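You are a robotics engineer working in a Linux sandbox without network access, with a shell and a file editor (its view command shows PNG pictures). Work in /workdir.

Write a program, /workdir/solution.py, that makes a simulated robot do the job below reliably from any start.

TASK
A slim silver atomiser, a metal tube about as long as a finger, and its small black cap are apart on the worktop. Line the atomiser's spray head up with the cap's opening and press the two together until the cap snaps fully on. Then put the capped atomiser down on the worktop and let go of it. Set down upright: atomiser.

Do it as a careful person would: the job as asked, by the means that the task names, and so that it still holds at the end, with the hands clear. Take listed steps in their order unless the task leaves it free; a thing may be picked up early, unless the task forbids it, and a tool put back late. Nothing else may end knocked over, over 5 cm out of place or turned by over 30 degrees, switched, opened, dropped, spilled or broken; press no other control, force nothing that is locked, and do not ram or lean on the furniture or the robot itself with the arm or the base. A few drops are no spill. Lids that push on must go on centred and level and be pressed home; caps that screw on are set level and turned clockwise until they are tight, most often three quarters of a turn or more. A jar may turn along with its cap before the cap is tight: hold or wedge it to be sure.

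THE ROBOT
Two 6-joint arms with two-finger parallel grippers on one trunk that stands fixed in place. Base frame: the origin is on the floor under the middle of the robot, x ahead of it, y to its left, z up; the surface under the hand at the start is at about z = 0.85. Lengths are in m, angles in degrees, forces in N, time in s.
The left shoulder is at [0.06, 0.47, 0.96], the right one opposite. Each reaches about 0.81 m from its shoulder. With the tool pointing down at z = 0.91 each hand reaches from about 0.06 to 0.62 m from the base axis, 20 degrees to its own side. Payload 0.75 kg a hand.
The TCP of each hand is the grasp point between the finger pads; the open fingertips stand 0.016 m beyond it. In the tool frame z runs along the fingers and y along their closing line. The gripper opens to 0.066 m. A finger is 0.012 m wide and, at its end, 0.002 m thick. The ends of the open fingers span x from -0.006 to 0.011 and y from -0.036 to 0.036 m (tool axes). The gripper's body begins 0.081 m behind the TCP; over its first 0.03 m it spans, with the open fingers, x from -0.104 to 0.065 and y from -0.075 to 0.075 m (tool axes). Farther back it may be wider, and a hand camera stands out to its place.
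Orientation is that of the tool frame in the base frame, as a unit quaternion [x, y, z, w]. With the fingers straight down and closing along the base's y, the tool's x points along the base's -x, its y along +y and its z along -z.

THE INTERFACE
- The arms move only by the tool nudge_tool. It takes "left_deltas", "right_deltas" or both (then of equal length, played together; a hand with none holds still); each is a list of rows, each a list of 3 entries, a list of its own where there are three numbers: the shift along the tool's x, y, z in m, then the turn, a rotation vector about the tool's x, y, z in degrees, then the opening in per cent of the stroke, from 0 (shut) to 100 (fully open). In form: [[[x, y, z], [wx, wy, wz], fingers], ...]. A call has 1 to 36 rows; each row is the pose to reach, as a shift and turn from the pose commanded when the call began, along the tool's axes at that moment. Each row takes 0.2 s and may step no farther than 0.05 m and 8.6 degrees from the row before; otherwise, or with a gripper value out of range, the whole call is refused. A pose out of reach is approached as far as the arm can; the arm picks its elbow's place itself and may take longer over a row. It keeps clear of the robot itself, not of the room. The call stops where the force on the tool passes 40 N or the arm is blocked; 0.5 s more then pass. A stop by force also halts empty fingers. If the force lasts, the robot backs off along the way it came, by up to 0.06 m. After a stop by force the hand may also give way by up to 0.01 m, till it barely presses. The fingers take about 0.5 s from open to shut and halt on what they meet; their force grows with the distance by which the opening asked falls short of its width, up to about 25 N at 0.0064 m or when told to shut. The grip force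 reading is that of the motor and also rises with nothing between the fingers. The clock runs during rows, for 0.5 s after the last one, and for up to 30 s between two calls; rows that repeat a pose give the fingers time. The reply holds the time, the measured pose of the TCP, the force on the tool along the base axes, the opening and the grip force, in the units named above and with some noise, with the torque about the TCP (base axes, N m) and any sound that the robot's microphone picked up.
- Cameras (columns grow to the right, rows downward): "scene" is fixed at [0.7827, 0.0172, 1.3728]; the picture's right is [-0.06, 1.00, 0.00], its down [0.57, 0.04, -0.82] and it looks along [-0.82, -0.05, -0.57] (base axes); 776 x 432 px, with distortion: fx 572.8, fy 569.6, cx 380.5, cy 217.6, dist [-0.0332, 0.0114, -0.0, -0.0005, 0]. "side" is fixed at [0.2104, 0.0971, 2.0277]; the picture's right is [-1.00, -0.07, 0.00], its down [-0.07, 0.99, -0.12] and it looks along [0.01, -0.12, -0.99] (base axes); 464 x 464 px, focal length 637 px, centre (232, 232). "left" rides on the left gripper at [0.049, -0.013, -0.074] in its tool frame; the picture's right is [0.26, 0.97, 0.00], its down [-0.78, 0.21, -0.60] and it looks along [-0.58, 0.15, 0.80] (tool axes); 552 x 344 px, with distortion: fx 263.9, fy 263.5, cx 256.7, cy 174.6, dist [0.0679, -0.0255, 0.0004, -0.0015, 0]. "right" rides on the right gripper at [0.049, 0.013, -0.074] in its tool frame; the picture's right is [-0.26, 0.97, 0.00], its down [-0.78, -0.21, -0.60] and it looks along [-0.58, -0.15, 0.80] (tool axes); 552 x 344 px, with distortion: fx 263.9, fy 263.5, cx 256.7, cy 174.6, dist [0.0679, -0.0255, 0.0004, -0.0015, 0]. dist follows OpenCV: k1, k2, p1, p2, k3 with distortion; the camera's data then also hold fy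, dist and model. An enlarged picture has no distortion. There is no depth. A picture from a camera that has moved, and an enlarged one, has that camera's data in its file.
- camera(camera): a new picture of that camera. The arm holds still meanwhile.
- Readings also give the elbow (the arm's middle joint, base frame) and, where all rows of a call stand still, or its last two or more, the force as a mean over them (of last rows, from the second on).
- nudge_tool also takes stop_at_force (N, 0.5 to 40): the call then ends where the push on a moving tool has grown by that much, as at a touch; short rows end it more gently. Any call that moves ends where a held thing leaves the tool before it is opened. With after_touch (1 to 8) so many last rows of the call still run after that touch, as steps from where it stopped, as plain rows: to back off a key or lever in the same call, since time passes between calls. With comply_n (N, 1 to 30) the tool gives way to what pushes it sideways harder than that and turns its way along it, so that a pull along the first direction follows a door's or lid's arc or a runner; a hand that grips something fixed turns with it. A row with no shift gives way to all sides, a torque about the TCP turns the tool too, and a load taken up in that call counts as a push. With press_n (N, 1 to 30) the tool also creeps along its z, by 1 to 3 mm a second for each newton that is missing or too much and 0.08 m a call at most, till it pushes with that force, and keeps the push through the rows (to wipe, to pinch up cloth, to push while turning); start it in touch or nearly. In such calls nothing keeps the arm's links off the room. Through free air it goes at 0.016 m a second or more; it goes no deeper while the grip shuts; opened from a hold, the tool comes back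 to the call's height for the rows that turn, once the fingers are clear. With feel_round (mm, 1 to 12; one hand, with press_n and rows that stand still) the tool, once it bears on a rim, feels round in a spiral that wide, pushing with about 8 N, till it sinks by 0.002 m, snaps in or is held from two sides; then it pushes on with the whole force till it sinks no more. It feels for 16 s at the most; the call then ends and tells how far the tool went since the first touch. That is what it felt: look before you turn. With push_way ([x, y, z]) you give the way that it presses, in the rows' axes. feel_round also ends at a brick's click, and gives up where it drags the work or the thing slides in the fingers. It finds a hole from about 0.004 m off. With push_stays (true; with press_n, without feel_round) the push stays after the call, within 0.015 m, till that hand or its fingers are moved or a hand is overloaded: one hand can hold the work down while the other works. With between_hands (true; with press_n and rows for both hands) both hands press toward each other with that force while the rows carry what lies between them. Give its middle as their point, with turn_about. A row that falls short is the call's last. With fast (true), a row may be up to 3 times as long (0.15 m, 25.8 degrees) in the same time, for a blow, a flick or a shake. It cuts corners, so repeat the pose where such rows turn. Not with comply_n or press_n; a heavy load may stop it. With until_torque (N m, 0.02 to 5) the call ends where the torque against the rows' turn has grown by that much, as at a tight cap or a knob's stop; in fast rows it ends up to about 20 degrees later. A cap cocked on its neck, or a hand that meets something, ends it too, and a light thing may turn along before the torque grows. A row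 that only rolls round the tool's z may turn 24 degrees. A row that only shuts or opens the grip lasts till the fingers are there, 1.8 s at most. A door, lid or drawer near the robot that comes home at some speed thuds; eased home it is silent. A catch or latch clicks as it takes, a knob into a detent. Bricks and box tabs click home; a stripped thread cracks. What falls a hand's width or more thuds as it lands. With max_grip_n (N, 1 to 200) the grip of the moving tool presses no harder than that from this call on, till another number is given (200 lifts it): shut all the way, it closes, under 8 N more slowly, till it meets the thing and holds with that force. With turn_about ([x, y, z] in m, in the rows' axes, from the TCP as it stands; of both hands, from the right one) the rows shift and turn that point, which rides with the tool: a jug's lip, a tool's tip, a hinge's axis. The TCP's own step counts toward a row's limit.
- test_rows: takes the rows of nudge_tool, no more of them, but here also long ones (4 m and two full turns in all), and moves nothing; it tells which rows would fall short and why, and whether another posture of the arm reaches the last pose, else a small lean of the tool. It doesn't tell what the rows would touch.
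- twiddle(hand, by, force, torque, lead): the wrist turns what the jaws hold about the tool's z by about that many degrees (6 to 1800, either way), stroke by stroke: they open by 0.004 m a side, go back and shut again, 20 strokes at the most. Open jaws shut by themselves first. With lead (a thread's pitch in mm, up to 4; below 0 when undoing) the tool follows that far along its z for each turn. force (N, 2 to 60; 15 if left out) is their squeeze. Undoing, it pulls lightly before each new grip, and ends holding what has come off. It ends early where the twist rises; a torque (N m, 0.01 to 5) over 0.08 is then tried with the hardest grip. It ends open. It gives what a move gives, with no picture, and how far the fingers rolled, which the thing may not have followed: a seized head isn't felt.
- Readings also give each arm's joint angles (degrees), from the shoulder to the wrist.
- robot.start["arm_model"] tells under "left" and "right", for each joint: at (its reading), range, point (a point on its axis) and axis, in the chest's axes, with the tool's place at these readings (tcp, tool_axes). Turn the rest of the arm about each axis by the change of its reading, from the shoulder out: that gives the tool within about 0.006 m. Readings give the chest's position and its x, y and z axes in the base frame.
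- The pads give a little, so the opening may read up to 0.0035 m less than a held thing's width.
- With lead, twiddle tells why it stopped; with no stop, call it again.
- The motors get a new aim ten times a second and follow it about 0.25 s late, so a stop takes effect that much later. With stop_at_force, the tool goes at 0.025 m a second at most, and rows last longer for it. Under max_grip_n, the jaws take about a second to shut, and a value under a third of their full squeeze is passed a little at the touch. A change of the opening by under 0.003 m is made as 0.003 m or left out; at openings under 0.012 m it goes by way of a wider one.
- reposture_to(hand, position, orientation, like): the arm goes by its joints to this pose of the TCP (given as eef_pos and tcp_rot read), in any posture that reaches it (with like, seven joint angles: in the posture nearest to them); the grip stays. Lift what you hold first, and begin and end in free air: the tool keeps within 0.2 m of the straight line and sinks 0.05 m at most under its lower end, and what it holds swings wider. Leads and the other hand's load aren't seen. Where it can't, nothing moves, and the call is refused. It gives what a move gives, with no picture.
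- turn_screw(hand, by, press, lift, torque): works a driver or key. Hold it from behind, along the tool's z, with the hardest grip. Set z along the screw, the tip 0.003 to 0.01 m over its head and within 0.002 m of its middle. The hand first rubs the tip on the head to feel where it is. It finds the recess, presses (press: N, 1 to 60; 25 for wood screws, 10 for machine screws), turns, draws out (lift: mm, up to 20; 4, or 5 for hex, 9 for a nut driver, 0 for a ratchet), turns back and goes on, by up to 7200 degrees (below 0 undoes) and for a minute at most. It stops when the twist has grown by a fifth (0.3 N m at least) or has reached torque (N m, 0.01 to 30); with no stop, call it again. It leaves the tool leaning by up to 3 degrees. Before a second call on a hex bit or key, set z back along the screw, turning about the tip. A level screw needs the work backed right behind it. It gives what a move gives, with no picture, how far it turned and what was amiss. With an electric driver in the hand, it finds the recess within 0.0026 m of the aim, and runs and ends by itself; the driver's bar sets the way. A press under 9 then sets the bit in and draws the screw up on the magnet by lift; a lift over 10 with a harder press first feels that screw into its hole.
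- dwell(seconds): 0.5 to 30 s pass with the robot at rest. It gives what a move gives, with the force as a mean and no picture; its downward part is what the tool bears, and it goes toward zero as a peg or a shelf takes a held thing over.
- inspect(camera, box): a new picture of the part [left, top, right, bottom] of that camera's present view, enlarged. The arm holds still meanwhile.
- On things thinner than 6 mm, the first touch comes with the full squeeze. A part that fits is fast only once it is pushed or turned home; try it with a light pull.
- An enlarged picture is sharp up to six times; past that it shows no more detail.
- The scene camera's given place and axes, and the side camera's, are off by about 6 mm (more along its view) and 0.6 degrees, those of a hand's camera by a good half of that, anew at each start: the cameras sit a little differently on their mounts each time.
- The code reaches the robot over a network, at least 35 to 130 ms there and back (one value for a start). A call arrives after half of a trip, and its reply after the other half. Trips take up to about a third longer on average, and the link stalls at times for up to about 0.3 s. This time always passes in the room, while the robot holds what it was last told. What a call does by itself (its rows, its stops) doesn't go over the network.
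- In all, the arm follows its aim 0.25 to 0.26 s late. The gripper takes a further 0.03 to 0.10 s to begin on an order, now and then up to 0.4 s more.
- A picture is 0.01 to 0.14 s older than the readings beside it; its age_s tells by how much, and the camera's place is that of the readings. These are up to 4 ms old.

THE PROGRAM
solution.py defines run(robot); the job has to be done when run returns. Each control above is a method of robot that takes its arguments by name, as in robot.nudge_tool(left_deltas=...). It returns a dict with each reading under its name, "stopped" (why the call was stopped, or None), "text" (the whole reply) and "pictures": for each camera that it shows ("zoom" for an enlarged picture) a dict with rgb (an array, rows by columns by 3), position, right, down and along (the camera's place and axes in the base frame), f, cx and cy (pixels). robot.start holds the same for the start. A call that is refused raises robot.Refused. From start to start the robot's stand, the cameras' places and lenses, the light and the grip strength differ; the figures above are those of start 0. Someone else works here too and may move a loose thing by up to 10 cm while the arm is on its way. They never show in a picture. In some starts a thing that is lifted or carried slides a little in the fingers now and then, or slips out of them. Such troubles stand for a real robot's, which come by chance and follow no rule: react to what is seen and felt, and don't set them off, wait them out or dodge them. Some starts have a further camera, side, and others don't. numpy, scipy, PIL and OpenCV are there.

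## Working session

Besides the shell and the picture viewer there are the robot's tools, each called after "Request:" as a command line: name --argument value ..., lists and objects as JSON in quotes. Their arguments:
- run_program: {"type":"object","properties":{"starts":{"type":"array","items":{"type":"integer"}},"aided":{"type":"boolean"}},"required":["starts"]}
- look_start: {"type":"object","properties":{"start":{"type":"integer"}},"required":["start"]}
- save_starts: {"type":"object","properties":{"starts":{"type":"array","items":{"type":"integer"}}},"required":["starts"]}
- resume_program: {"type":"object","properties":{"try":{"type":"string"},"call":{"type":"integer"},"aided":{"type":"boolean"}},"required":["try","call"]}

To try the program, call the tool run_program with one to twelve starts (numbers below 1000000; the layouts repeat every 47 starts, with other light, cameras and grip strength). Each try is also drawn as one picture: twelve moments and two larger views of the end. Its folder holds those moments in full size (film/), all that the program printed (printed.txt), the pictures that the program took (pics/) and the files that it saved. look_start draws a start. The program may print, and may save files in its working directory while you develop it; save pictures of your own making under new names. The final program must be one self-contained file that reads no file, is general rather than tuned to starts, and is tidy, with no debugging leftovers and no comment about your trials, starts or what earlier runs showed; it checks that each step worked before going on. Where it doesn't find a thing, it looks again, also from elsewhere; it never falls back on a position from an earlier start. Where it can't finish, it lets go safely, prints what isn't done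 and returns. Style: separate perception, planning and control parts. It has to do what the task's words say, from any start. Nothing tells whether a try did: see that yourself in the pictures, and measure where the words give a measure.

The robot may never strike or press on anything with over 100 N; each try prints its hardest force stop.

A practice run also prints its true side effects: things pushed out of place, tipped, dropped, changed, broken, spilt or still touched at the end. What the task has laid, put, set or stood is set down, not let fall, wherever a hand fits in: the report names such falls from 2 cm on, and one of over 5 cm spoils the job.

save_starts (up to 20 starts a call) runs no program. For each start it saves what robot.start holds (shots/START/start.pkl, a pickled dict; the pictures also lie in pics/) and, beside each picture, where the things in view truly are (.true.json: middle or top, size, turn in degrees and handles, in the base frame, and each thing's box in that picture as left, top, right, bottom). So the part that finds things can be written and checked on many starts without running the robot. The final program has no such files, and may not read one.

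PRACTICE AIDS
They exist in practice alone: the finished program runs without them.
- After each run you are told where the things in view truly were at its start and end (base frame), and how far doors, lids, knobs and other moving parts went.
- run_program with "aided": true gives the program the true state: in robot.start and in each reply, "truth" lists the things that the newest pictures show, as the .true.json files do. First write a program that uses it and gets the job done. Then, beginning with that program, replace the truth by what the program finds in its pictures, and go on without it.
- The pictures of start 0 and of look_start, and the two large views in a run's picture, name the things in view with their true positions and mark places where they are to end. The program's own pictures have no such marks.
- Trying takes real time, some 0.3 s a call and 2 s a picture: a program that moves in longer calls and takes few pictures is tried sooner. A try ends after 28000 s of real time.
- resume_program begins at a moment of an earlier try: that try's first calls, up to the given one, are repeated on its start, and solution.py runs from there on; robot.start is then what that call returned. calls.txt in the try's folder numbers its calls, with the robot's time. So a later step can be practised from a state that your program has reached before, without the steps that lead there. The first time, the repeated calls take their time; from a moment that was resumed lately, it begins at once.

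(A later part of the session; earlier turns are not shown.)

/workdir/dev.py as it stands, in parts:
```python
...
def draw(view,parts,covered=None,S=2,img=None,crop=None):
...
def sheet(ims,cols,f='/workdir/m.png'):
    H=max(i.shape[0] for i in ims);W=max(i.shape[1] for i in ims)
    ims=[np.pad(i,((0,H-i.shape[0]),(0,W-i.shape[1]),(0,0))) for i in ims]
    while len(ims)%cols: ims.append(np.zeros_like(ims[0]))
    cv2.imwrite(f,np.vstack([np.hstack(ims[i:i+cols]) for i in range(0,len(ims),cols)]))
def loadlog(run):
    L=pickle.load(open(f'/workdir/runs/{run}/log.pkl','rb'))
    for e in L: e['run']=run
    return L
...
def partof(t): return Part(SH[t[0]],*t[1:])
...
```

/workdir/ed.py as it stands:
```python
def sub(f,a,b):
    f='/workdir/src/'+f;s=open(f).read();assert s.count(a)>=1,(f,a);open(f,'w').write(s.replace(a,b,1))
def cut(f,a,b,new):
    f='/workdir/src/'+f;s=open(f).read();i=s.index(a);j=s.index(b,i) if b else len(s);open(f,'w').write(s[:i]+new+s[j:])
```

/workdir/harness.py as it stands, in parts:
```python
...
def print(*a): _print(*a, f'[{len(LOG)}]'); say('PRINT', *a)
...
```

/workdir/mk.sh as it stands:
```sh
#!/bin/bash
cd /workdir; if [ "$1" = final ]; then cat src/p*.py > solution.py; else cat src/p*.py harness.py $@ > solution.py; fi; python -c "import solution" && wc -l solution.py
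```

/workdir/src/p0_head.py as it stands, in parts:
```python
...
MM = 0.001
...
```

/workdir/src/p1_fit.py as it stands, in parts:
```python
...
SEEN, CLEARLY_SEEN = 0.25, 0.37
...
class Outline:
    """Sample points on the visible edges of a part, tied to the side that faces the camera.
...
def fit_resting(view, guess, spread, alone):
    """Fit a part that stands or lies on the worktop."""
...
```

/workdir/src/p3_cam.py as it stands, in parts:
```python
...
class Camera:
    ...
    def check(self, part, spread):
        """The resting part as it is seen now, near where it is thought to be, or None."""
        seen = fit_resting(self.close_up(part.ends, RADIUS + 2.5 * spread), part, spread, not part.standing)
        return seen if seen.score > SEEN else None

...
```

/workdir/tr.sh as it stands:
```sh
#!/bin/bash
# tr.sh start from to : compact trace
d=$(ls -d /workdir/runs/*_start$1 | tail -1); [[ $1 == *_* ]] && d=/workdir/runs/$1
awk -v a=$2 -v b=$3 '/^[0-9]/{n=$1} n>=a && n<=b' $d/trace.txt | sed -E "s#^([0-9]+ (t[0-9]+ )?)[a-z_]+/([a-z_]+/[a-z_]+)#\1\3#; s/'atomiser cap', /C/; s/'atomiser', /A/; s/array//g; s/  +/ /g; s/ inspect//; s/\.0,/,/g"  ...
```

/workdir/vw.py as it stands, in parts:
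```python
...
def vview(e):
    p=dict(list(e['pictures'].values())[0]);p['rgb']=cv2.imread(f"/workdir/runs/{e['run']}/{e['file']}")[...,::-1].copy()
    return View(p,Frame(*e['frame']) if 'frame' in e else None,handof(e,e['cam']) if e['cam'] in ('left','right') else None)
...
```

View /workdir/m.png

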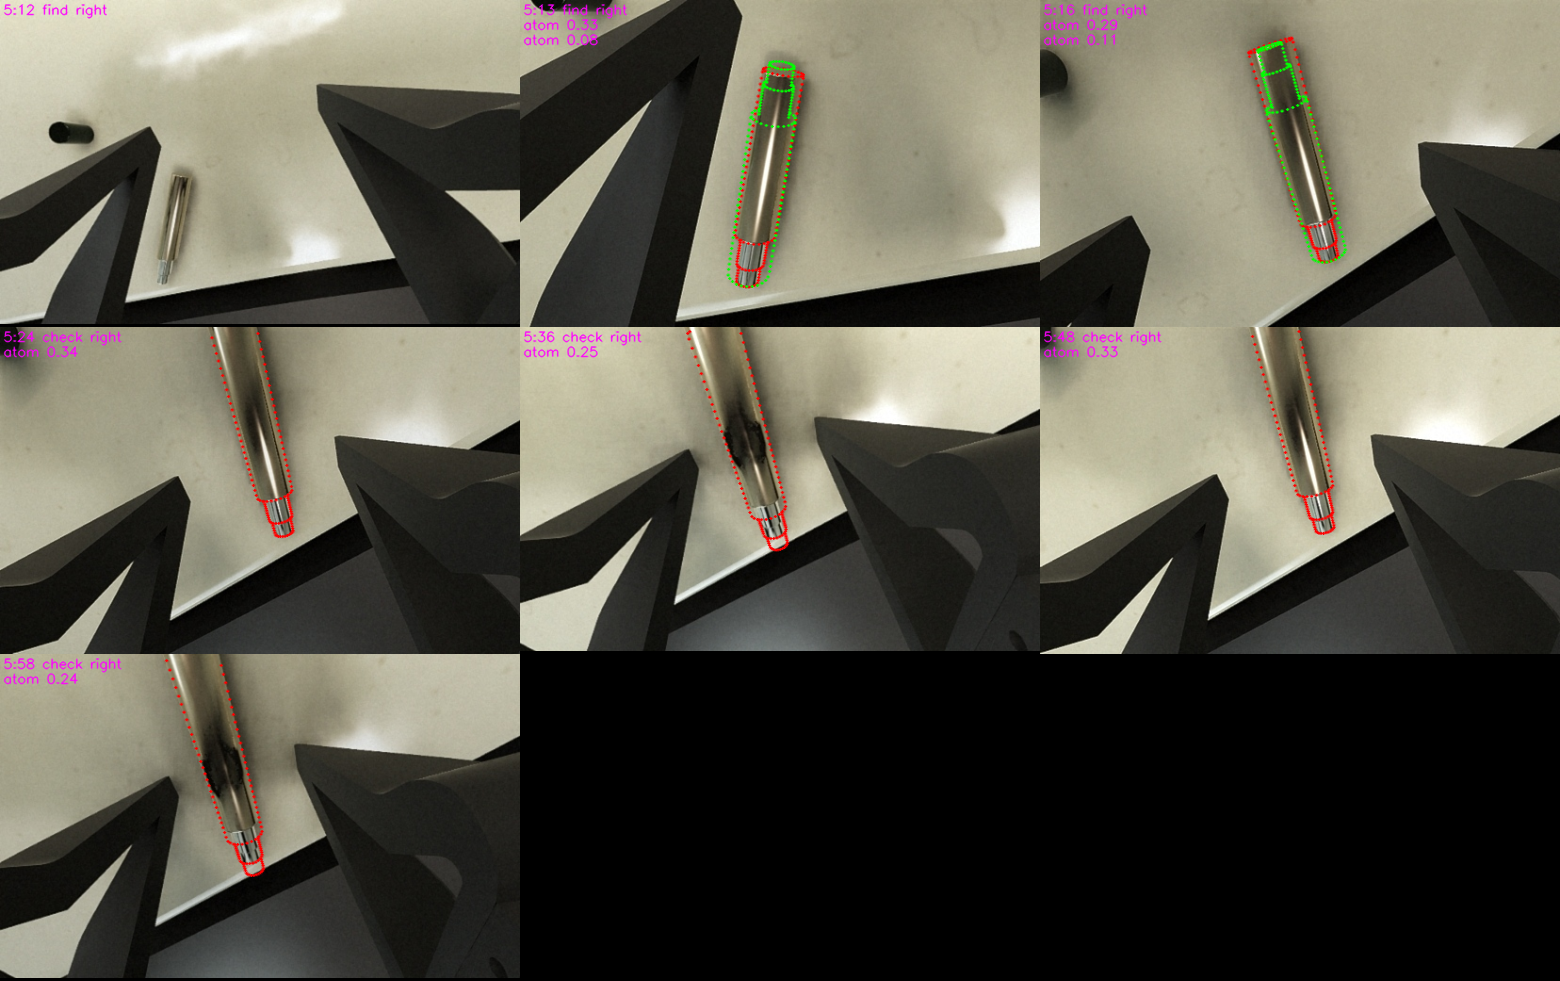

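```bash
cd /workdir && ./tr.sh 5 24 36; cat dev.py; cat f7.py
```

```text
24 look/check right [(A[0.263, -0.025, 0.858], 67, 90), (C[0.35, 0.03, 0.862], -90, 0)]
 fit atomis 0.34 [257.4 -32. 858.9] [-0.87 0.48 0.13] moved [ 5. -1.9 -4.7] 2.9
25 t37 move/move r 2 [256. -32.8 902.3] w 0.0499 Fz -2.6 
26 t38 close_in/lower_to_touch r 3 [256.3 -32.2 899.5] w 0.0499 Fz 6.7 
27 t39 close_in/lower_to_touch r 4 [256.3 -31.5 896.7] w 0.0499 Fz 4.9 
28 t41 close_in/lower_to_touch r 5 [256.5 -30.8 892.5] w 0.0499 Fz 5.2 
29 t42 close_in/lower_to_touch r 5 [256. -31.7 887. ] w 0.0499 Fz 6.2 
30 t44 close_in/lower_to_touch r 5 [256.5 -31.3 883.3] w 0.0499 Fz 5.9 
31 t46 close_in/lower_to_touch r 5 [256.2 -32. 876.1] w 0.0499 Fz 2.5 
32 t47 close_in/lower_to_touch r 4 [255.7 -32.6 872.2] w 0.0499 Fz 4.0 
33 t48 close_in/lower_to_touch r 4 [256.2 -31.7 869.8] w 0.0502 Fz 10.4 
34 t50 close_in/lower_to_touch r 5 [256.4 -31.3 869.8] w 0.0508 Fz 16.2 
35 t51 lower_to_touch/press r 2 [255.2 -31.4 870.2] w 0.0499 Fz -2.9 
36 look/check right camera [(A[0.263, -0.025, 0.858], 67, 90), (C[0.35, 0.03, 0.862], -90, 0)]
 fit atomis 0.25 [256.1 -31.1 860.4] [-0.87 0.48 0.14] moved [-1.3 0.8 -2.1] 0.7
PRINT Starting over: the atomiser is no longer in front of the right hand.
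import json,glob,pickle,time,sys
exec(''.join(open(f).read() for f in sorted(glob.glob('/workdir/src/p*.py'))))
np.set_printoptions(precision=4,suppress=True,linewidth=200)
def loadpic(f):
    d=json.load(open(f[:-4]+'.json'));d['rgb']=cv2.imread(f)[...,::-1].copy();return d
def draw(view,parts,covered=None,S=2,img=None,crop=None):
    im=cv2.resize(view.rgb[...,::-1],None,fx=S,fy=S,interpolation=cv2.INTER_CUBIC) if img is None else img
    allp=[]
    for i,p in enumerate(parts):
        o=Outline(view,p,covered)
        if len(o.rows)==0: continue
        uv=view.project(o.points(p));allp.append(uv)
        for u in uv: cv2.circle(im,tuple(np.round(((u+.5)*S-.5)*16).astype(int).tolist()),20,[(0,0,255),(0,255,0),(255,0,0)][i%3],-1,cv2.LINE_AA,4)
    if crop and allp:
        a=np.vstack(allp)*S;c=(a.min(0)+a.max(0))/2;h=max((a.max(0)-a.min(0)).max()/2*1.15,30)
        M=np.array([[crop/(2*h),0,crop/2-c[0]*crop/(2*h)],[0,crop/(2*h),crop/2-c[1]*crop/(2*h)]])
        im=cv2.warpAffine(im,M,(crop,crop),flags=cv2.INTER_AREA)
    return im
def label(im,t):
    for i,l in enumerate(t.split('\n')): cv2.putText(im,l,(3,14+15*i),0,0.45,(255,0,255),1,cv2.LINE_AA)
    return im
def sheet(ims,cols,f='/workdir/m.png'):
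    H=max(i.shape[0] for i in ims);W=max(i.shape[1] for i in ims)
    ims=[np.pad(i,((0,H-i.shape[0]),(0,W-i.shape[1]),(0,0))) for i in ims]
    while len(ims)%cols: ims.append(np.zeros_like(ims[0]))
    cv2.imwrite(f,np.vstack([np.hstack(ims[i:i+cols]) for i in range(0,len(ims),cols)]))
def loadlog(run):
    L=pickle.load(open(f'/workdir/runs/{run}/log.pkl','rb'))
    for e in L: e['run']=run
    return L
def viewof(e):
    p=dict(list(e['pictures'].values())[0]);p['rgb']=cv2.imread(f"/workdir/runs/{e['run']}/{e['file']}")[...,::-1].copy()
    return View(p,Frame(*e['frame']) if 'frame' in e else None)
def handof(e,h):
    r=e['reading'];return Fingers(Frame(np.array(r[h+'_eef_pos']),Rotation.from_quat(r[h+'_tcp_rot']).as_matrix()),r[h+'_gripper_width'])
SH={s.name:s for s in (TUBE,CAP,CAPPED)}
def partof(t): return Part(SH[t[0]],*t[1:])
def pick(L,tag,cam=None,k=0):
    E=[e for e in L if e['tag']==tag and e.get('file') and (cam is None or e.get('cam')==cam)]
    return E[k] if len(E)>(k if k>=0 else -k-1) else None
def thumb(e,W=390,t=''):
    im=viewof(e).rgb[...,::-1];im=cv2.resize(im,(W,int(W*im.shape[0]/im.shape[1])),interpolation=cv2.INTER_AREA)
    return label(im,f"{e['run'][4:]} {e['tag']} {e.get('cam')} {t}")
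from vw import *
from multiprocessing import Pool
def job(a):
    run,i=a;L=loadlog(run);e=L[i];out=[]
    if 'fits' in e:
        v=vview(e);G=[partof(f['guess']) for f in e['fits']];T={t['name']:t for t in e['truth']}
        c=T.get('atomiser cap' if G[0].shape.black else 'atomiser');true=c is not None and distance(G[0].middle,np.array(c['centre']))<0.035 and G[0].standing==(c['tilt']<45) or (G[0].shape.black and c and distance(G[0].middle,np.array(c['centre']))<0.035)
    else:
        v=viewof(e);v.fingers=handof(e,e['cam']);g=partof(e['note']['tube']);G=[g,g.reversed()];true=True
    t=time.time();F=[fit_resting(v,g,7*MM,True) for g in G];dt=(time.time()-t)/len(G);b=max(F,key=lambda f:f.score)
    return run[4:],i,e['cam'],bool(true),[round(f.score,2) for f in F],np.round((b.middle-G[0].middle)*1000).astype(int),round(dt,2),label(draw(v,[b],crop=195),f'{run[9:]}:{i} {b.score:.2f}')
if __name__=='__main__':
    J=[]
    for run in ('018_start3','018_start5'):
        L=loadlog(run);J+=[(run,i) for i,e in enumerate(L) if e['fits'] and e['tag'].endswith('find') and i<(120 if run[-1]=='3' else 400)]
    for run in ['016_start2']+['017_start%d'%s for s in (3,4,6,7,8,13,20)]:
        L=loadlog(run);J+=[(run,i) for i,e in enumerate(L) if e.get('file') and (e['tag']=='tube_near' or e['tag']=='tube_hover' and e['control']=='inspect')]
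    with Pool(2) as P: R=P.map(job,J)
    T=[r for r in R if r[3] and len(r[4])==2 and r[:2] not in (('start3',4),('start5',40))];print('true',np.sort([r[4][0] for r in T])[[0,1,2,3,10]],'margin',np.sort([round(r[4][0]-r[4][1],2) for r in T])[[0,1,2,3,10]],'false',np.sort([max(r[4]) for r in R if not r[3]])[-5:])
    sheet([r[-1] for r in R],8)
```

```bash
cd /workdir && cat > f8.py <<'E'
from vw import *
L=loadlog('019_start5');ims=[]
for i in (16,24,36,58):
    e=L[i];v=vview(e);g=partof(e['fits'][0]['guess'])
    for sp in (3,6,10):
        for al in (True,False):
            t=time.time();f=fit_resting(v,g,sp*MM,al);print(i,sp,al,round(f.score,2),np.round(f.middle*1000,1),np.round(f.axis,2),round(Outline(v,f).share,2),round(time.time()-t,2))
    ims.append(draw(v,[f],S=3,crop=390))
sheet(ims,4)
E
python f8.py
```

```text
16 3 True 0.29 [251.8 -28.4 863.5] [-0.88  0.47  0.05] 0.95 0.48
16 3 False 0.39 [251.7 -28.4 863.1] [-0.88  0.47  0.05] 0.95 0.26
16 6 True 0.29 [251.8 -28.4 862.5] [-0.88  0.47  0.08] 0.95 0.62
16 6 False 0.39 [251.7 -28.4 863.2] [-0.88  0.47  0.05] 0.95 0.41
16 10 True 0.28 [251.8 -28.5 863.6] [-0.88  0.47  0.05] 0.95 0.7
16 10 False 0.39 [251.7 -28.4 863.2] [-0.88  0.47  0.05] 0.95 0.45
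24 3 True 0.34 [256.7 -31.6 858.3] [-0.87  0.48  0.11] 0.82 0.42
24 3 False 0.44 [256.7 -31.5 857.8] [-0.87  0.48  0.13] 0.82 0.24
24 6 True 0.34 [257.4 -32.  858.9] [-0.87  0.48  0.13] 0.82 0.6
24 6 False 0.45 [256.6 -31.4 857.8] [-0.87  0.48  0.13] 0.82 0.4
24 10 True 0.33 [257.4 -32.  858.9] [-0.87  0.48  0.13] 0.82 0.68
24 10 False 0.46 [256.6 -31.4 857.8] [-0.87  0.48  0.13] 0.82 0.45
36 3 True 0.25 [256.1 -31.2 860.4] [-0.87  0.48  0.14] 0.82 0.47
36 3 False 0.46 [260.9 -33.6 858.9] [-0.87  0.48  0.12] 0.8 0.25
36 6 True 0.24 [254.7 -30.2 859.7] [-0.87  0.49  0.11] 0.86 0.62
36 6 False 0.43 [258.5 -31.7 854.5] [-0.86  0.48  0.17] 0.83 0.4
36 10 True 0.23 [254.7 -30.2 859.7] [-0.87  0.49  0.11] 0.86 0.7
36 10 False 0.44 [259.  -32.1 855.3] [-0.86  0.48  0.17] 0.82 0.47
58 3 True 0.23 [256.6 -31.3 860. ] [-0.87  0.48  0.14] 0.82 0.46
58 3 False 0.45 [260.8 -33.5 858.5] [-0.87  0.49  0.11] 0.8 0.25
58 6 True 0.23 [256.6 -31.3 860. ] [-0.87  0.48  0.14] 0.82 0.62
58 6 False 0.42 [259.7 -32.5 855.3] [-0.86  0.48  0.17] 0.82 0.4
58 10 True 0.23 [256.6 -31.3 860.1] [-0.87  0.48  0.14] 0.79 0.65
58 10 False 0.42 [259.8 -32.6 855.5] [-0.86  0.48  0.18] 0.82 0.44
```

View /workdir/m.png

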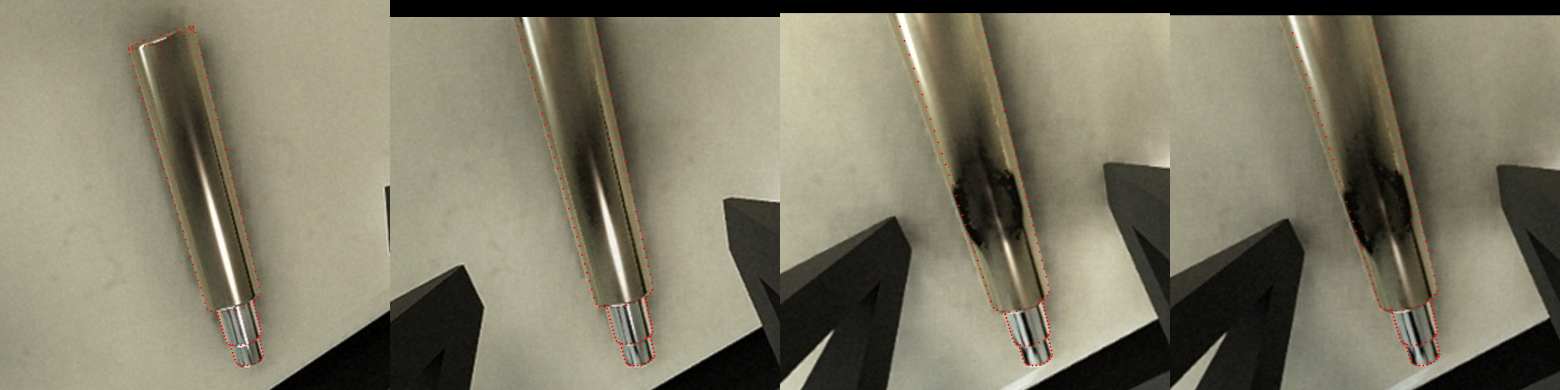

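```bash
cd /workdir && ./tr.sh 3 18 116 "lower_to_touch"
```

```text
21 look/check right camera [(A[0.367, -0.05, 0.858], -90, 90), (C[0.4, 0.08, 0.862], -90, 0)]
 fit atomis 0.46 [369.1 -60.2 855.5] [-0.99 0.09 0.05] moved [ 2.7 -1.4 -3.2] 0.6
22 t38 grasp/set_opening r 3 [362.3 -59. 864.6] w 0.0142 Fz -0.4 
 >> grasp ('right', ([44. , 60.9]), ([ 1.5, 0. , 10.7]))
23 t39 move/move r 5 [362. -61.1 908.4] w 0.0142 Fz -9.2 
24 check_grip/look_at_load right camera [(A[0.368, -0.052, 0.902], -91, 90), (C[0.4, 0.08, 0.862], -90, 0)]
 fit atomis 0.58 [368.9 -61.2 899. ] [-0.99 0.1 0.06] moved [-0. 0.6 -0.3] 0.5
 >> look_at_load (True, 'right', ([43.9, 61.1]), ([ 1.3, -0.7, 11. ]))
25 t46 hold_upright/swing_to r 30 [369.8 -58.3 943.6] w 0.0142 Fz 5.2 
26 check_grip/look_at_load right camera [(A[0.357, -0.047, 0.923], -175, 5), (C[0.4, 0.08, 0.862], -90, 0)]
 fit atomis 0.69 [369.8 -49.8 936.2] [-0.01 -0.07 1. ] moved [ 0.3 -0.6 -0.2] 3.4
 >> look_at_load (True, 'right', ([44.3, 57.8]), ([ 1.5, -0.9, 10.3]))
27 stand/true_axis scene [(A[0.357, -0.048, 0.923], -175, 5), (C[0.4, 0.08, 0.862], -90, 0)]
 fit atomis 0.54 [349.9 -55.9 915.5] [-0.09 0.03 1. ] moved [-19.9 -6.1 -20.6] 7.1
 >> true_axis [-5.7 0.2]
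28 t48 move/move r 3 [375.6 -58.7 941.7] w 0.0142 Fz 1.8 
39 t64 hold_upright/press r 2 [377.6 -56.2 913.4] w 0.0142 Fz 3.2 
40 t70 pick_up/swing_to l 26 [332.9 109.4 927.4] w 0.0661 Fz 5.5 
41 pick_up/find left camera [(A[0.363, -0.045, 0.893], -175, 1), (C[0.4, 0.08, 0.862], -90, 0)]
42 pick_up/find left [(A[0.363, -0.045, 0.893], -175, 1), (C[0.4, 0.08, 0.862], -90, 0)]
 fit cap 0.32 [371.3 79.7 862.4] [-0.91 0.41 -0.08] moved [-9. 4.7 4.7] 4.9
 fit cap 0.72 [380.9 74.9 855.4] [0.03 0.06 1. ] moved [11.1 -5. -7.1] 3.5
 fit cap 0.31 [380.1 75.8 863.1] [-0.95 0.32 -0. ] moved [-0.2 0.7 5.4] 41.1
 fit cap 0.19 [374.7 77.7 855. ] [ 0.91 -0.42 0.02] moved [-5.6 2.6 -2.7] 42.8
43 t74 pick_up/swing_to l 4 [318.4 108.6 925.4] w 0.0661 Fz -2.6 
44 pick_up/find left camera [(A[0.362, -0.045, 0.893], -175, 1), (C[0.4, 0.08, 0.862], -90, 0)]
45 pick_up/find left [(A[0.362, -0.045, 0.893], -175, 1), (C[0.4, 0.08, 0.862], -90, 0)]
 fit cap 0.32 [378.6 77.4 862.7] [-0.93 0.37 -0.02] moved [0.9 0.2 4.9] 2.0
 fit cap 0.69 [380.9 76. 854.3] [0.03 0.05 1. ] moved [14.6 -6.2 -8.2] 3.5
 fit cap 0.31 [385.9 74.3 859.8] [ 0.93 -0.37 0. ] moved [ 8.2 -3. 2.1] 43.3
 fit cap 0.32 [378.6 77.4 862.7] [-0.93 0.37 -0.01] moved [0.9 0.2 4.9] 46.8
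46 t80 move/move l 5 [355.2 90.6 884.2] w 0.05 Fz 5.1 
47 look/check left [(A[0.362, -0.045, 0.893], -175, 1), (C[0.4, 0.08, 0.862], -90, 0)]
 fit cap 0.77 [384.4 80.1 854.7] [0.04 0.04 1. ] moved [3.5 4.1 0.4] 0.6
48 t82 move/move l 7 [381.3 81.9 864.5] w 0.05 Fz 5.4 
49 look/check left [(A[0.362, -0.045, 0.893], -175, 1), (C[0.4, 0.08, 0.862], -90, 0)]
 fit cap 0.62 [384.5 81.3 857.4] [0.01 0.05 1. ] moved [0.1 1.2 2.7] 1.9
50 t85 move/move l 9 [380.8 84.1 867.8] w 0.05 Fz 4.5 
51 look/check left [(A[0.362, -0.045, 0.893], -175, 1), (C[0.4, 0.08, 0.862], -90, 0)]
 fit cap 0.6 [384.1 82.9 856. ] [-0. 0.05 1. ] moved [-0.4 1.6 -1.4] 0.5
52 t87 grasp/set_opening l 3 [381.7 82.7 868. ] w 0.0144 Fz 4.1 
 >> grasp ('left', ([16.7, 47.7]), ([3.5, 0. , 7.5]))
53 t89 move/move l 5 [381.7 81.5 916.6] w 0.0144 Fz -5.4 
54 check_grip/look_at_load left [(A[0.362, -0.045, 0.893], -175, 1), (C[0.399, 0.081, 0.909], -89, 1)]
 fit cap 0.75 [386.8 79.1 904.8] [0.07 0.05 1. ] moved [ 2.3 -0.3 -0. ] 3.9
 >> look_at_load (True, 'left', ([16.6, 51.4]), ([1.9, 0.8, 9.4]))
55 t91 move/move l 8 [ 380.9 82.6 1006. ] w 0.0144 Fz -9.6 
56 t93 look/swing_to l 6 [ 302.9 62.1 1011.8] w 0.0144 Fz 0.4 
57 find_head/look left [(A[0.362, -0.045, 0.893], -175, 1), (C[0.322, 0.063, 1.003], -98, 4)]
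 fit atomis 0.55 [344.2 -61.5 889.2] [0.05 0.08 1. ] moved [-29.5 -20.4 -3.7] 3.6
58 t95 move/move l 2 [ 302.9 61.6 1012.6] w 0.0144 Fz 0.8 
59 t97 look/swing_to l 7 [309.5 -25.9 975.8] w 0.0144 Fz -0.8 
60 find_head/look left [(A[0.362, -0.045, 0.893], -175, 1), (C[0.327, -0.026, 0.967], -99, 1)]
 fit atomis 0.49 [346.8 -53.5 889.2] [-0.01 0.08 1. ] moved [ 2.6 8. -0.1] 3.2
61 t100 move/move l 13 [341.1 -45.2 970.2] w 0.0144 Fz 5.2 
62 line_up/sight left [(A[0.362, -0.045, 0.893], -175, 1), (C[0.358, -0.046, 0.962], -98, 4)]
 fit cap 0.65 [345.6 -48.4 958.8] [0.03 0.06 1. ] moved [-1.2 0.5 -0.3] 2.7
 fit atomis 0.42 [349.7 -53.8 888. ] [-0. 0.11 0.99] moved [ 2.9 -0.3 -1.2] 1.8
63 line_up/sight right [(A[0.362, -0.045, 0.893], -175, 1), (C[0.358, -0.046, 0.962], -98, 4)]
 fit atomis 0.7 [376.6 -48.2 906. ] [ 0.07 -0.11 0.99] moved [-0.2 -0.7 -0.1] 0.2
 fit cap 0.74 [375.9 -57.4 973.2] [-0.05 -0.14 0.99] moved [-1.5 0.8 -3.2] 8.7
 view [-4.3 -1.8 15.4] [ 1.7 -3. ]
 view [-3.7 -1.5 12.2] [-7. -2.2]
 >> fused 2 [-3.7 -2. 13.5] [-3.9 -0.9]
64 t103 move/move l 5 [344.3 -43.8 960.3] w 0.0144 Fz 4.6 
65 line_up/sight left [(A[0.362, -0.045, 0.893], -175, 1), (C[0.361, -0.044, 0.95], -99, 2)]
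 fit cap 0.67 [347.9 -46.9 949.2] [0.09 0.08 0.99] moved [-0. 0.3 0.5] 0.5
 fit atomis 0.5 [347.3 -51.5 890.4] [0.09 0.04 1. ] moved [ 3.8 -0.2 0.6] 1.9
66 line_up/sight right [(A[0.362, -0.045, 0.893], -175, 1), (C[0.361, -0.044, 0.95], -99, 2)]
 fit atomis 0.69 [376.7 -47.9 906.2] [ 0.07 -0.09 0.99] moved [0.1 0.2 0.1] 0.8
 fit cap 0.65 [378.5 -48.5 965. ] [ 0.07 -0.03 1. ] moved [ 2.4 2.8 -0.1] 1.8
 view [-4.7 1.7 3.3] [0.1 2. ]
 view [-2.2 4.1 3.1] [-0.1 3.8]
 >> fused 2 [-2.4 0.6 2.3] [-0.3 2.2]
67 t107 move/move l 14 [348.2 -44.6 962. ] w 0.0144 Fz 5.2 
68 line_up/sight left [(A[0.362, -0.045, 0.893], -175, 1), (C[0.364, -0.044, 0.951], -98, 1)]
 fit cap 0.54 [351.3 -47.4 950.6] [0.1 0.04 0.99] moved [-0.5 -0.2 -0.2] 0.2
 fit atomis 0.48 [348.4 -52.6 889.8] [0.1 0.03 0.99] moved [ 3.5 -2.4 -1.7] 0.5
69 line_up/sight right [(A[0.362, -0.045, 0.893], -175, 1), (C[0.364, -0.044, 0.951], -98, 1)]
 fit atomis 0.68 [376.7 -47.8 906.2] [ 0.07 -0.09 0.99] moved [0.1 0.2 0. ] 0.1
 fit cap 0.72 [383.1 -41.3 969.3] [ 0.08 -0.05 1. ] moved [5.1 8.8 2. ] 2.2
 view [-3. 3.3 5.4] [0.1 0.6]
 view [ 1.9 11.8 7. ] [0.5 2.7]
 >> fused 2 [1.3 1.2 3.7] [0. 0.7]
70 t111 move/move l 13 [346.6 -46.2 962.1] w 0.0144 Fz 5.8 
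71 line_up/sight left [(A[0.362, -0.045, 0.893], -176, 1), (C[0.362, -0.045, 0.951], -99, 2)]
 fit cap 0.7 [351. -49.3 950.7] [0.08 0.03 1. ] moved [ 1.4 -0.4 0.1] 1.1
 fit atomis 0.48 [348. -52.6 891.1] [0.08 0.05 1. ] moved [ 3.8 -2.2 -0.7] 1.7
72 line_up/sight right [(A[0.362, -0.045, 0.893], -176, 1), (C[0.362, -0.045, 0.951], -99, 2)]
 fit atomis 0.67 [376.7 -47.5 906.2] [ 0.07 -0.09 0.99] moved [0.1 0.3 0. ] 0.1
 fit cap 0.66 [380. -50.6 965.6] [ 0.07 -0.09 0.99] moved [ 1. 1.9 -0.3] 1.4
 view [-1.7 0.6 4.3] [ 0.3 -1. ]
 view [-0.8 2.2 3.9] [0.3 0.4]
 >> fused 2 [-0.9 0.2 3.6] [ 0.1 -0.9]
73 t115 move/move l 13 [347.8 -46.5 962.3] w 0.0144 Fz 5.3 
74 line_up/sight left [(A[0.362, -0.045, 0.893], -176, 1), (C[0.364, -0.045, 0.952], -98, 1)]
 fit cap 0.65 [352.4 -49.7 950.7] [0.08 0.04 1. ] moved [ 0.2 -0. -0.3] 0.8
 fit atomis 0.55 [348.5 -52.6 890.3] [0.09 0.04 1. ] moved [ 1.5 -0.6 -1.5] 0.7
75 line_up/sight right [(A[0.362, -0.045, 0.893], -176, 1), (C[0.364, -0.045, 0.951], -98, 1)]
 fit atomis 0.63 [376.7 -47.3 906.3] [ 0.07 -0.09 0.99] moved [0. 0.2 0. ] 0.0
 fit cap 0.75 [382.5 -44.4 968.7] [ 0.08 -0.05 1. ] moved [3.1 7.8 2.2] 2.5
 view [-1.3 0.7 5. ] [-0.6 0.1]
 view [1.4 8.2 6.7] [0.7 2.3]
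 >> fused 2 [ 0.9 -0.4 4. ] [-0.1 0. ]
76 t119 move/move l 13 [347.3 -46. 962.3] w 0.0144 Fz 6.5 
77 line_up/sight left [(A[0.362, -0.045, 0.893], -176, 1), (C[0.363, -0.045, 0.951], -98, 1)]
 fit cap 0.55 [350.8 -49. 950.6] [0.11 0.02 0.99] moved [-1.1 0.2 -0. ] 1.8
 fit atomis 0.52 [348.9 -52.8 889.9] [0.08 0.03 1. ] moved [ 2.1 -1.2 -1.5] 0.5
78 line_up/sight right [(A[0.362, -0.045, 0.893], -176, 1), (C[0.363, -0.045, 0.951], -98, 1)]
 fit atomis 0.67 [376.8 -47.1 906.4] [ 0.07 -0.1 0.99] moved [0. 0.2 0.1] 0.2
 fit cap 0.75 [382. -42.9 969. ] [ 0.08 -0.05 1. ] moved [4.2 8.1 1.8] 3.2
 view [-3.4 2. 5.3] [ 1.3 -0.5]
 view [0.8 9.6 6.6] [0.7 2.7]
 >> fused 2 [0.2 0.3 3.8] [0.5 0. ]
90 t136 press_home/press l 2 [345.7 -44.9 937.9] w 0.0144 Fz 9.3 ['heard: snap']
91 t137 press_home/press l 2 [345.8 -44.8 938.1] w 0.0144 Fz 2.3 
 >> press_home True
92 t138 let_go/set_opening l 3 [344.8 -46. 937.7] w 0.0194 Fz 2.0 
93 t140 let_go/set_opening l 3 [348.8 -42.5 937.5] w 0.049 Fz 1.9 
94 t141 move/move l 5 [316.5 -19.4 975.5] w 0.0493 Fz -3.5 
95 t142 move/move r 3 [379. -57.4 926.6] w 0.0142 Fz -8.9 
96 check_grip/look_at_load right camera [(A[0.364, -0.046, 0.906], -176, 1), (C[0.365, -0.046, 0.942], -99, 1)]
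 fit capped 0.7 [378.1 -49.5 922.9] [ 0.06 -0.09 0.99] moved [-0.5 -0.9 0.6] 0.8
 >> look_at_load (True, 'right', ([43.3, 58.7]), ([ 1.8, -0.3, 10. ]))
97 stand/true_axis scene [(A[0.364, -0.046, 0.907], -176, 1), (C[0.365, -0.046, 0.943], -99, 1)]
 fit capped 0.62 [357.9 -54.5 901.6] [ 0.01 -0.01 1. ] moved [-20.3 -5. -21.3] 5.2
98 stand/true_axis left [(A[0.364, -0.046, 0.907], -176, 1), (C[0.365, -0.046, 0.943], -99, 1)]
 fit capped 0.31 [380.8 -51.1 926.6] [0.11 0.03 0.99] moved [ 2.6 -1.6 3.7] 6.9
 >> true_axis [1.5 0.4]
99 t145 move/move r 2 [378.2 -57.6 928. ] w 0.0142 Fz -7.4 
108 t164 park/swing_to l 22 [ 281. 271.2 1055.7] w 0.0493 Fz 4.5 
109 check_grip/look_at_load right camera [(A[0.365, -0.044, 0.894], -176, 2), (C[0.364, -0.045, 0.93], -99, 2)]
 fit capped 0.68 [380.1 -47.1 910.4] [ 0.01 -0.12 0.99] moved [ 0.2 0.1 -0.2] 0.0
 >> look_at_load (True, 'right', ([43.6, 58.7]), ([ 1.7, -0.5, 10. ]))
110 t165 let_go/set_opening r 3 [380.6 -55.3 914.3] w 0.0202 Fz -3.1 
111 t167 let_go/set_opening r 3 [380.4 -55.4 914.4] w 0.0491 Fz -3.2 
112 t168 move/move r 5 [ 386. -100.1 946.8] w 0.0491 Fz -6.3 
113 put_down/check right [(A[0.366, -0.042, 0.893], -176, 0), (C[0.366, -0.042, 0.929], -99, 0)]
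 fit capped 0.69 [381.7 -44.2 912.9] [ 0.05 -0.09 0.99] moved [1.5 2.9 2.5] 2.7
114 t171 move/move r 7 [ 385.3 -101.7 1026.1] w 0.0491 Fz -9.4 
115 t177 park/swing_to r 30 [ 279.7 -269.8 1053.9] w 0.0491 Fz 3.7 
PRINT The atomiser is capped and stands on the worktop.
```

```bash
cd /workdir && python - <<'E'
from ed import *
sub('p3_cam.py','''part, spread, not part.standing)
        return seen if seen.score > SEEN else None''','''part, spread, False)
        return seen if seen.score > SEEN + 0.04 else None''')
E
./mk.sh
```

```text
1557 solution.py
```

Request:
run_program --starts '[9,10,11,12,14,15]' --aided true

```text
start 9: the program ran to its end; ended at 207 s after 135 calls; force stops 0; side effects: none; picture: runs/020_start9/film.png
truly, at the start (base frame, m): atomiser middle [0.367, -0.1, 0.858], turned -90.0 degrees; worktop top [0.63, -0.22, 0.85], turned -90.0 degrees; atomiser cap middle [0.4, 0.03, 0.862], turned -90.0 degrees; kitchen scale tare button middle [0.554, -0.305, 0.869], slid to -0.0 (shut 0.0, open 0.002); kitchen scale middle [0.64, -0.25, 0.859], turned -90.0 degrees; slice of bread middle [0.629, -0.031, 0.863]; side plate middle [0.63, -0.03, 0.86], turned -90.0 degrees; cereal bowl middle [0.61, 0.17, 0.884], turned -90.0 degrees; tumbler middle [0.565, -0.44, 0.896], turned -90.0 degrees; top right drawer middle [0.492, -0.218, 0.689], slid to 0.0 (shut 0.0, open 0.4)
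truly, at the end (base frame, m): atomiser middle [0.379, -0.094, 0.893], turned -116.0 degrees; atomiser cap middle [0.379, -0.094, 0.929], turned -90.0 degrees; kitchen scale tare button middle [0.554, -0.305, 0.869], slid to -0.0 (shut 0.0, open 0.002); sponge middle [0.58, 0.33, 0.866]; tumbler middle [0.565, -0.44, 0.896], turned -90.0 degrees; cereal bowl middle [0.61, 0.17, 0.884], turned -90.0 degrees; kitchen scale middle [0.64, -0.25, 0.859], turned -90.0 degrees; top right drawer middle [0.492, -0.218, 0.689], slid to 0.0 (shut 0.0, open 0.4); top left drawer middle [0.492, 0.228, 0.689], slid to 0.0 (shut 0.0, open 0.4)
truly, parts that move: kitchen scale tare button slides from 0 (shut) to 2 (open) mm: -0 at the start, -0 to -0 on the way, -0 at the end; top right drawer slides from 0 (shut) to 400 (open) mm: 0 at the start, 0 to 0 on the way, 0 at the end; top left drawer slides from 0 (shut) to 400 (open) mm: 0 at the start, 0 to 0 on the way, 0 at the end; middle right drawer slides from 0 (shut) to 400 (open) mm: 0 at the start, 0 to 0 on the way, 0 at the end
Starting over: the atomiser is no longer in front of the right hand. [17]
Starting over: the atomiser is not where it was. [19]
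The atomiser is capped and stands on the worktop. [135]
calls 135 pics 50 cpu 34 t 206.5

start 10: the program ran to its end; ended at 186 s after 114 calls; force stops 0; side effects: none; picture: runs/020_start10/film.png
truly, at the start (base frame, m): atomiser middle [0.317, -0.1, 0.858], turned -90.0 degrees; worktop top [0.58, -0.22, 0.85], turned -90.0 degrees; atomiser cap middle [0.35, 0.03, 0.862], turned -90.0 degrees; kitchen scale tare button middle [0.504, -0.305, 0.869], slid to -0.0 (shut 0.0, open 0.002); cereal bowl middle [0.56, 0.17, 0.884], turned -90.0 degrees; kitchen scale middle [0.59, -0.25, 0.859], turned -90.0 degrees; tumbler middle [0.515, -0.44, 0.896], turned -90.0 degrees; slice of bread middle [0.579, -0.03, 0.863]; side plate middle [0.58, -0.03, 0.86], turned -90.0 degrees; top right drawer middle [0.442, -0.218, 0.689], slid to 0.0 (shut 0.0, open 0.4); sponge middle [0.53, 0.33, 0.866]; toaster cancel button middle [0.625, -0.44, 0.888], slid to -0.0 (shut 0.0, open 0.002); top left drawer middle [0.442, 0.228, 0.689], slid to 0.0 (shut 0.0, open 0.4); dish brush middle [0.685, 0.19, 0.87], turned -87.0 degrees; tea bag middle [0.722, -0.05, 0.854], turned -84.0 degrees; mug middle [0.525, -0.61, 0.897], turned -110.0 degrees
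truly, at the end (base frame, m): atomiser middle [0.311, -0.093, 0.893], turned 175.0 degrees; worktop top [0.58, -0.22, 0.85], turned -90.0 degrees; atomiser cap middle [0.311, -0.093, 0.929], turned -97.0 degrees; kitchen scale tare button middle [0.504, -0.305, 0.869], slid to -0.0 (shut 0.0, open 0.002); sponge middle [0.53, 0.33, 0.866]; tumbler middle [0.515, -0.44, 0.896], turned -90.0 degrees; cereal bowl middle [0.56, 0.17, 0.884], turned -90.0 degrees; kitchen scale middle [0.59, -0.25, 0.859], turned -90.0 degrees; top right drawer middle [0.442, -0.218, 0.689], slid to 0.0 (shut 0.0, open 0.4); top left drawer middle [0.442, 0.228, 0.689], slid to 0.0 (shut 0.0, open 0.4); slice of bread middle [0.579, -0.03, 0.863]; side plate middle [0.58, -0.03, 0.86], turned -90.0 degrees; sink plug middle [0.66, 0.38, 0.863], turned -90.0 degrees
truly, parts that move: kitchen scale tare button slides from 0 (shut) to 2 (open) mm: -0 at the start, -0 to -0 on the way, -0 at the end; top right drawer slides from 0 (shut) to 400 (open) mm: 0 at the start, 0 to 0 on the way, 0 at the end; toaster cancel button slides from 0 (shut) to 2 (open) mm: -0 at the start, -0 to -0 on the way, -0 at the end; top left drawer slides from 0 (shut) to 400 (open) mm: 0 at the start, 0 to 0 on the way, 0 at the end; middle right drawer slides from 0 (shut) to 400 (open) mm: 0 at the start, 0 to 0 on the way, 0 at the end
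The atomiser is capped and stands on the worktop. [114]
calls 114 pics 39 cpu 28 t 185.7

start 11: the program ran to its end; ended at 191 s after 118 calls; force stops 0; side effects: none; picture: runs/020_start11/film.png
truly, at the start (base frame, m): atomiser middle [0.417, -0.05, 0.858], turned -90.0 degrees; worktop top [0.68, -0.17, 0.85], turned -90.0 degrees; atomiser cap middle [0.45, 0.08, 0.862], turned -90.0 degrees; cereal bowl middle [0.66, 0.22, 0.884], turned -90.0 degrees; kitchen scale tare button middle [0.604, -0.255, 0.869], slid to -0.0 (shut 0.0, open 0.002); sponge middle [0.63, 0.38, 0.866]; slice of bread middle [0.679, 0.02, 0.863]; top right drawer middle [0.542, -0.168, 0.689], slid to 0.0 (shut 0.0, open 0.4); side plate middle [0.68, 0.02, 0.86], turned -90.0 degrees; kitchen scale middle [0.69, -0.2, 0.859], turned -90.0 degrees; top left drawer middle [0.542, 0.278, 0.689], slid to 0.0 (shut 0.0, open 0.4); tumbler middle [0.615, -0.39, 0.896], turned -90.0 degrees
truly, at the end (base frame, m): atomiser middle [0.428, -0.045, 0.893], turned -168.0 degrees; worktop top [0.68, -0.17, 0.85], turned -90.0 degrees; atomiser cap middle [0.428, -0.045, 0.929], turned -100.0 degrees; kitchen scale tare button middle [0.604, -0.255, 0.869], slid to -0.0 (shut 0.0, open 0.002); tumbler middle [0.615, -0.39, 0.896], turned -90.0 degrees; sponge middle [0.63, 0.38, 0.866]; cereal bowl middle [0.66, 0.22, 0.884], turned -90.0 degrees
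truly, parts that move: kitchen scale tare button slides from 0 (shut) to 2 (open) mm: -0 at the start, -0 to -0 on the way, -0 at the end; top right drawer slides from 0 (shut) to 400 (open) mm: 0 at the start, 0 to 0 on the way, 0 at the end; top left drawer slides from 0 (shut) to 400 (open) mm: 0 at the start, 0 to 0 on the way, 0 at the end; middle right drawer slides from 0 (shut) to 400 (open) mm: 0 at the start, 0 to 0 on the way, 0 at the end; toaster cancel button slides from 0 (shut) to 2 (open) mm: -0 at the start, -0 to -0 on the way, -0 at the end
The atomiser is capped and stands on the worktop. [118]
calls 118 pics 42 cpu 35 t 190.8

start 12: the program ran to its end; ended at 182 s after 118 calls; force stops 0; side effects: none; picture: runs/020_start12/film.png
truly, at the start (base frame, m): atomiser middle [0.417, 0.0, 0.858], turned -90.0 degrees; worktop top [0.68, -0.12, 0.85], turned -90.0 degrees; atomiser cap middle [0.45, 0.13, 0.862], turned -90.0 degrees; cereal bowl middle [0.66, 0.27, 0.884], turned -90.0 degrees; sponge middle [0.63, 0.43, 0.866]; kitchen scale tare button middle [0.604, -0.205, 0.869], slid to -0.0 (shut 0.0, open 0.002); top left drawer middle [0.542, 0.328, 0.689], slid to 0.0 (shut 0.0, open 0.4); slice of bread middle [0.679, 0.07, 0.863]; tumbler middle [0.615, -0.34, 0.896], turned -90.0 degrees; side plate middle [0.68, 0.07, 0.86], turned -90.0 degrees; top right drawer middle [0.542, -0.118, 0.689], slid to 0.0 (shut 0.0, open 0.4); kitchen scale middle [0.69, -0.15, 0.859], turned -90.0 degrees; dish brush middle [0.785, 0.29, 0.87], turned -87.0 degrees; sink plug middle [0.76, 0.48, 0.863], turned -90.0 degrees
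truly, at the end (base frame, m): atomiser middle [0.404, 0.002, 0.893], turned -168.0 degrees; worktop top [0.68, -0.12, 0.85], turned -90.0 degrees; atomiser cap middle [0.404, 0.002, 0.929], turned -105.0 degrees; kitchen scale tare button middle [0.604, -0.205, 0.869], slid to -0.0 (shut 0.0, open 0.002); tumbler middle [0.615, -0.34, 0.896], turned -90.0 degrees; cereal bowl middle [0.66, 0.27, 0.884], turned -90.0 degrees; sponge middle [0.63, 0.43, 0.866]; top left drawer middle [0.542, 0.328, 0.689], slid to 0.0 (shut 0.0, open 0.4)
truly, parts that move: kitchen scale tare button slides from 0 (shut) to 2 (open) mm: -0 at the start, -0 to -0 on the way, -0 at the end; top left drawer slides from 0 (shut) to 400 (open) mm: 0 at the start, 0 to 0 on the way, 0 at the end; top right drawer slides from 0 (shut) to 400 (open) mm: 0 at the start, 0 to 0 on the way, 0 at the end; middle right drawer slides from 0 (shut) to 400 (open) mm: 0 at the start, 0 to 0 on the way, 0 at the end
The atomiser is capped and stands on the worktop. [118]
calls 118 pics 38 cpu 26 t 181.5

start 14: the program ran to its end; ended at 243 s after 151 calls; force stops 0; side effects: none; picture: runs/020_start14/film.png
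truly, at the start (base frame, m): atomiser middle [0.367, -0.1, 0.858], turned -90.0 degrees; worktop top [0.63, -0.22, 0.85], turned -90.0 degrees; atomiser cap middle [0.4, 0.03, 0.862], turned -90.0 degrees; cereal bowl middle [0.61, 0.17, 0.884], turned -90.0 degrees; slice of bread middle [0.629, -0.031, 0.863]; side plate middle [0.63, -0.03, 0.86], turned -90.0 degrees; kitchen scale tare button middle [0.554, -0.305, 0.869], slid to -0.0 (shut 0.0, open 0.002); sponge middle [0.58, 0.33, 0.866]; top left drawer middle [0.492, 0.228, 0.689], slid to 0.0 (shut 0.0, open 0.4); kitchen scale middle [0.64, -0.25, 0.859], turned -90.0 degrees; dish brush middle [0.735, 0.19, 0.87], turned -87.0 degrees; tumbler middle [0.565, -0.44, 0.896], turned -90.0 degrees
truly, at the end (base frame, m): atomiser middle [0.369, -0.101, 0.893], turned 154.0 degrees; atomiser cap middle [0.369, -0.102, 0.93], turned -95.0 degrees; kitchen scale tare button middle [0.554, -0.305, 0.869], slid to -0.0 (shut 0.0, open 0.002); sponge middle [0.58, 0.33, 0.866]; tumbler middle [0.565, -0.44, 0.896], turned -90.0 degrees; cereal bowl middle [0.61, 0.17, 0.884], turned -90.0 degrees; kitchen scale middle [0.64, -0.25, 0.859], turned -90.0 degrees; top right drawer middle [0.492, -0.218, 0.689], slid to 0.0 (shut 0.0, open 0.4); top left drawer middle [0.492, 0.228, 0.689], slid to 0.0 (shut 0.0, open 0.4)
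truly, parts that move: kitchen scale tare button slides from 0 (shut) to 2 (open) mm: -0 at the start, -0 to -0 on the way, -0 at the end; top left drawer slides from 0 (shut) to 400 (open) mm: 0 at the start, 0 to 0 on the way, 0 at the end; top right drawer slides from 0 (shut) to 400 (open) mm: 0 at the start, 0 to 0 on the way, 0 at the end; middle right drawer slides from 0 (shut) to 400 (open) mm: 0 at the start, 0 to 0 on the way, 0 at the end
Starting over: the atomiser is no longer in front of the right hand. [20]
Starting over: the atomiser is not where it was. [23]
The atomiser is capped and stands on the worktop. [151]
calls 151 pics 65 cpu 53 t 242.9

start 15: the program ran to its end; ended at 172 s after 117 calls; force stops 0; side effects: none; picture: runs/020_start15/film.png
truly, at the start (base frame, m): atomiser middle [0.317, -0.1, 0.858], turned -90.0 degrees; worktop top [0.58, -0.22, 0.85], turned -90.0 degrees; atomiser cap middle [0.35, 0.03, 0.862], turned -90.0 degrees; kitchen scale tare button middle [0.504, -0.305, 0.869], slid to -0.0 (shut 0.0, open 0.002); cereal bowl middle [0.56, 0.17, 0.884], turned -90.0 degrees; kitchen scale middle [0.59, -0.25, 0.859], turned -90.0 degrees; slice of bread middle [0.579, -0.03, 0.863]; side plate middle [0.58, -0.03, 0.86], turned -90.0 degrees; sponge middle [0.53, 0.33, 0.866]; tumbler middle [0.515, -0.44, 0.896], turned -90.0 degrees; top left drawer middle [0.442, 0.228, 0.689], slid to 0.0 (shut 0.0, open 0.4); top right drawer middle [0.442, -0.218, 0.689], slid to 0.0 (shut 0.0, open 0.4)
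truly, at the end (base frame, m): atomiser middle [0.329, -0.083, 0.893], turned 178.0 degrees; atomiser cap middle [0.329, -0.083, 0.929], turned -98.0 degrees; kitchen scale tare button middle [0.504, -0.305, 0.869], slid to -0.0 (shut 0.0, open 0.002); sponge middle [0.53, 0.33, 0.866]; tumbler middle [0.515, -0.44, 0.896], turned -90.0 degrees; cereal bowl middle [0.56, 0.17, 0.884], turned -90.0 degrees; kitchen scale middle [0.59, -0.25, 0.859], turned -90.0 degrees; top left drawer middle [0.442, 0.228, 0.689], slid to 0.0 (shut 0.0, open 0.4); top right drawer middle [0.442, -0.218, 0.689], slid to 0.0 (shut 0.0, open 0.4); slice of bread middle [0.579, -0.03, 0.863]; side plate middle [0.58, -0.03, 0.86], turned -90.0 degrees; sink plug middle [0.66, 0.38, 0.863], turned -90.0 degrees
truly, parts that move: kitchen scale tare button slides from 0 (shut) to 2 (open) mm: -0 at the start, -0 to -0 on the way, -0 at the end; top left drawer slides from 0 (shut) to 400 (open) mm: 0 at the start, 0 to 0 on the way, 0 at the end; top right drawer slides from 0 (shut) to 400 (open) mm: 0 at the start, 0 to 0 on the way, 0 at the end; middle right drawer slides from 0 (shut) to 400 (open) mm: 0 at the start, 0 to 0 on the way, 0 at the end
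The atomiser is capped and stands on the worktop. [117]
calls 117 pics 40 cpu 33 t 171.7
```

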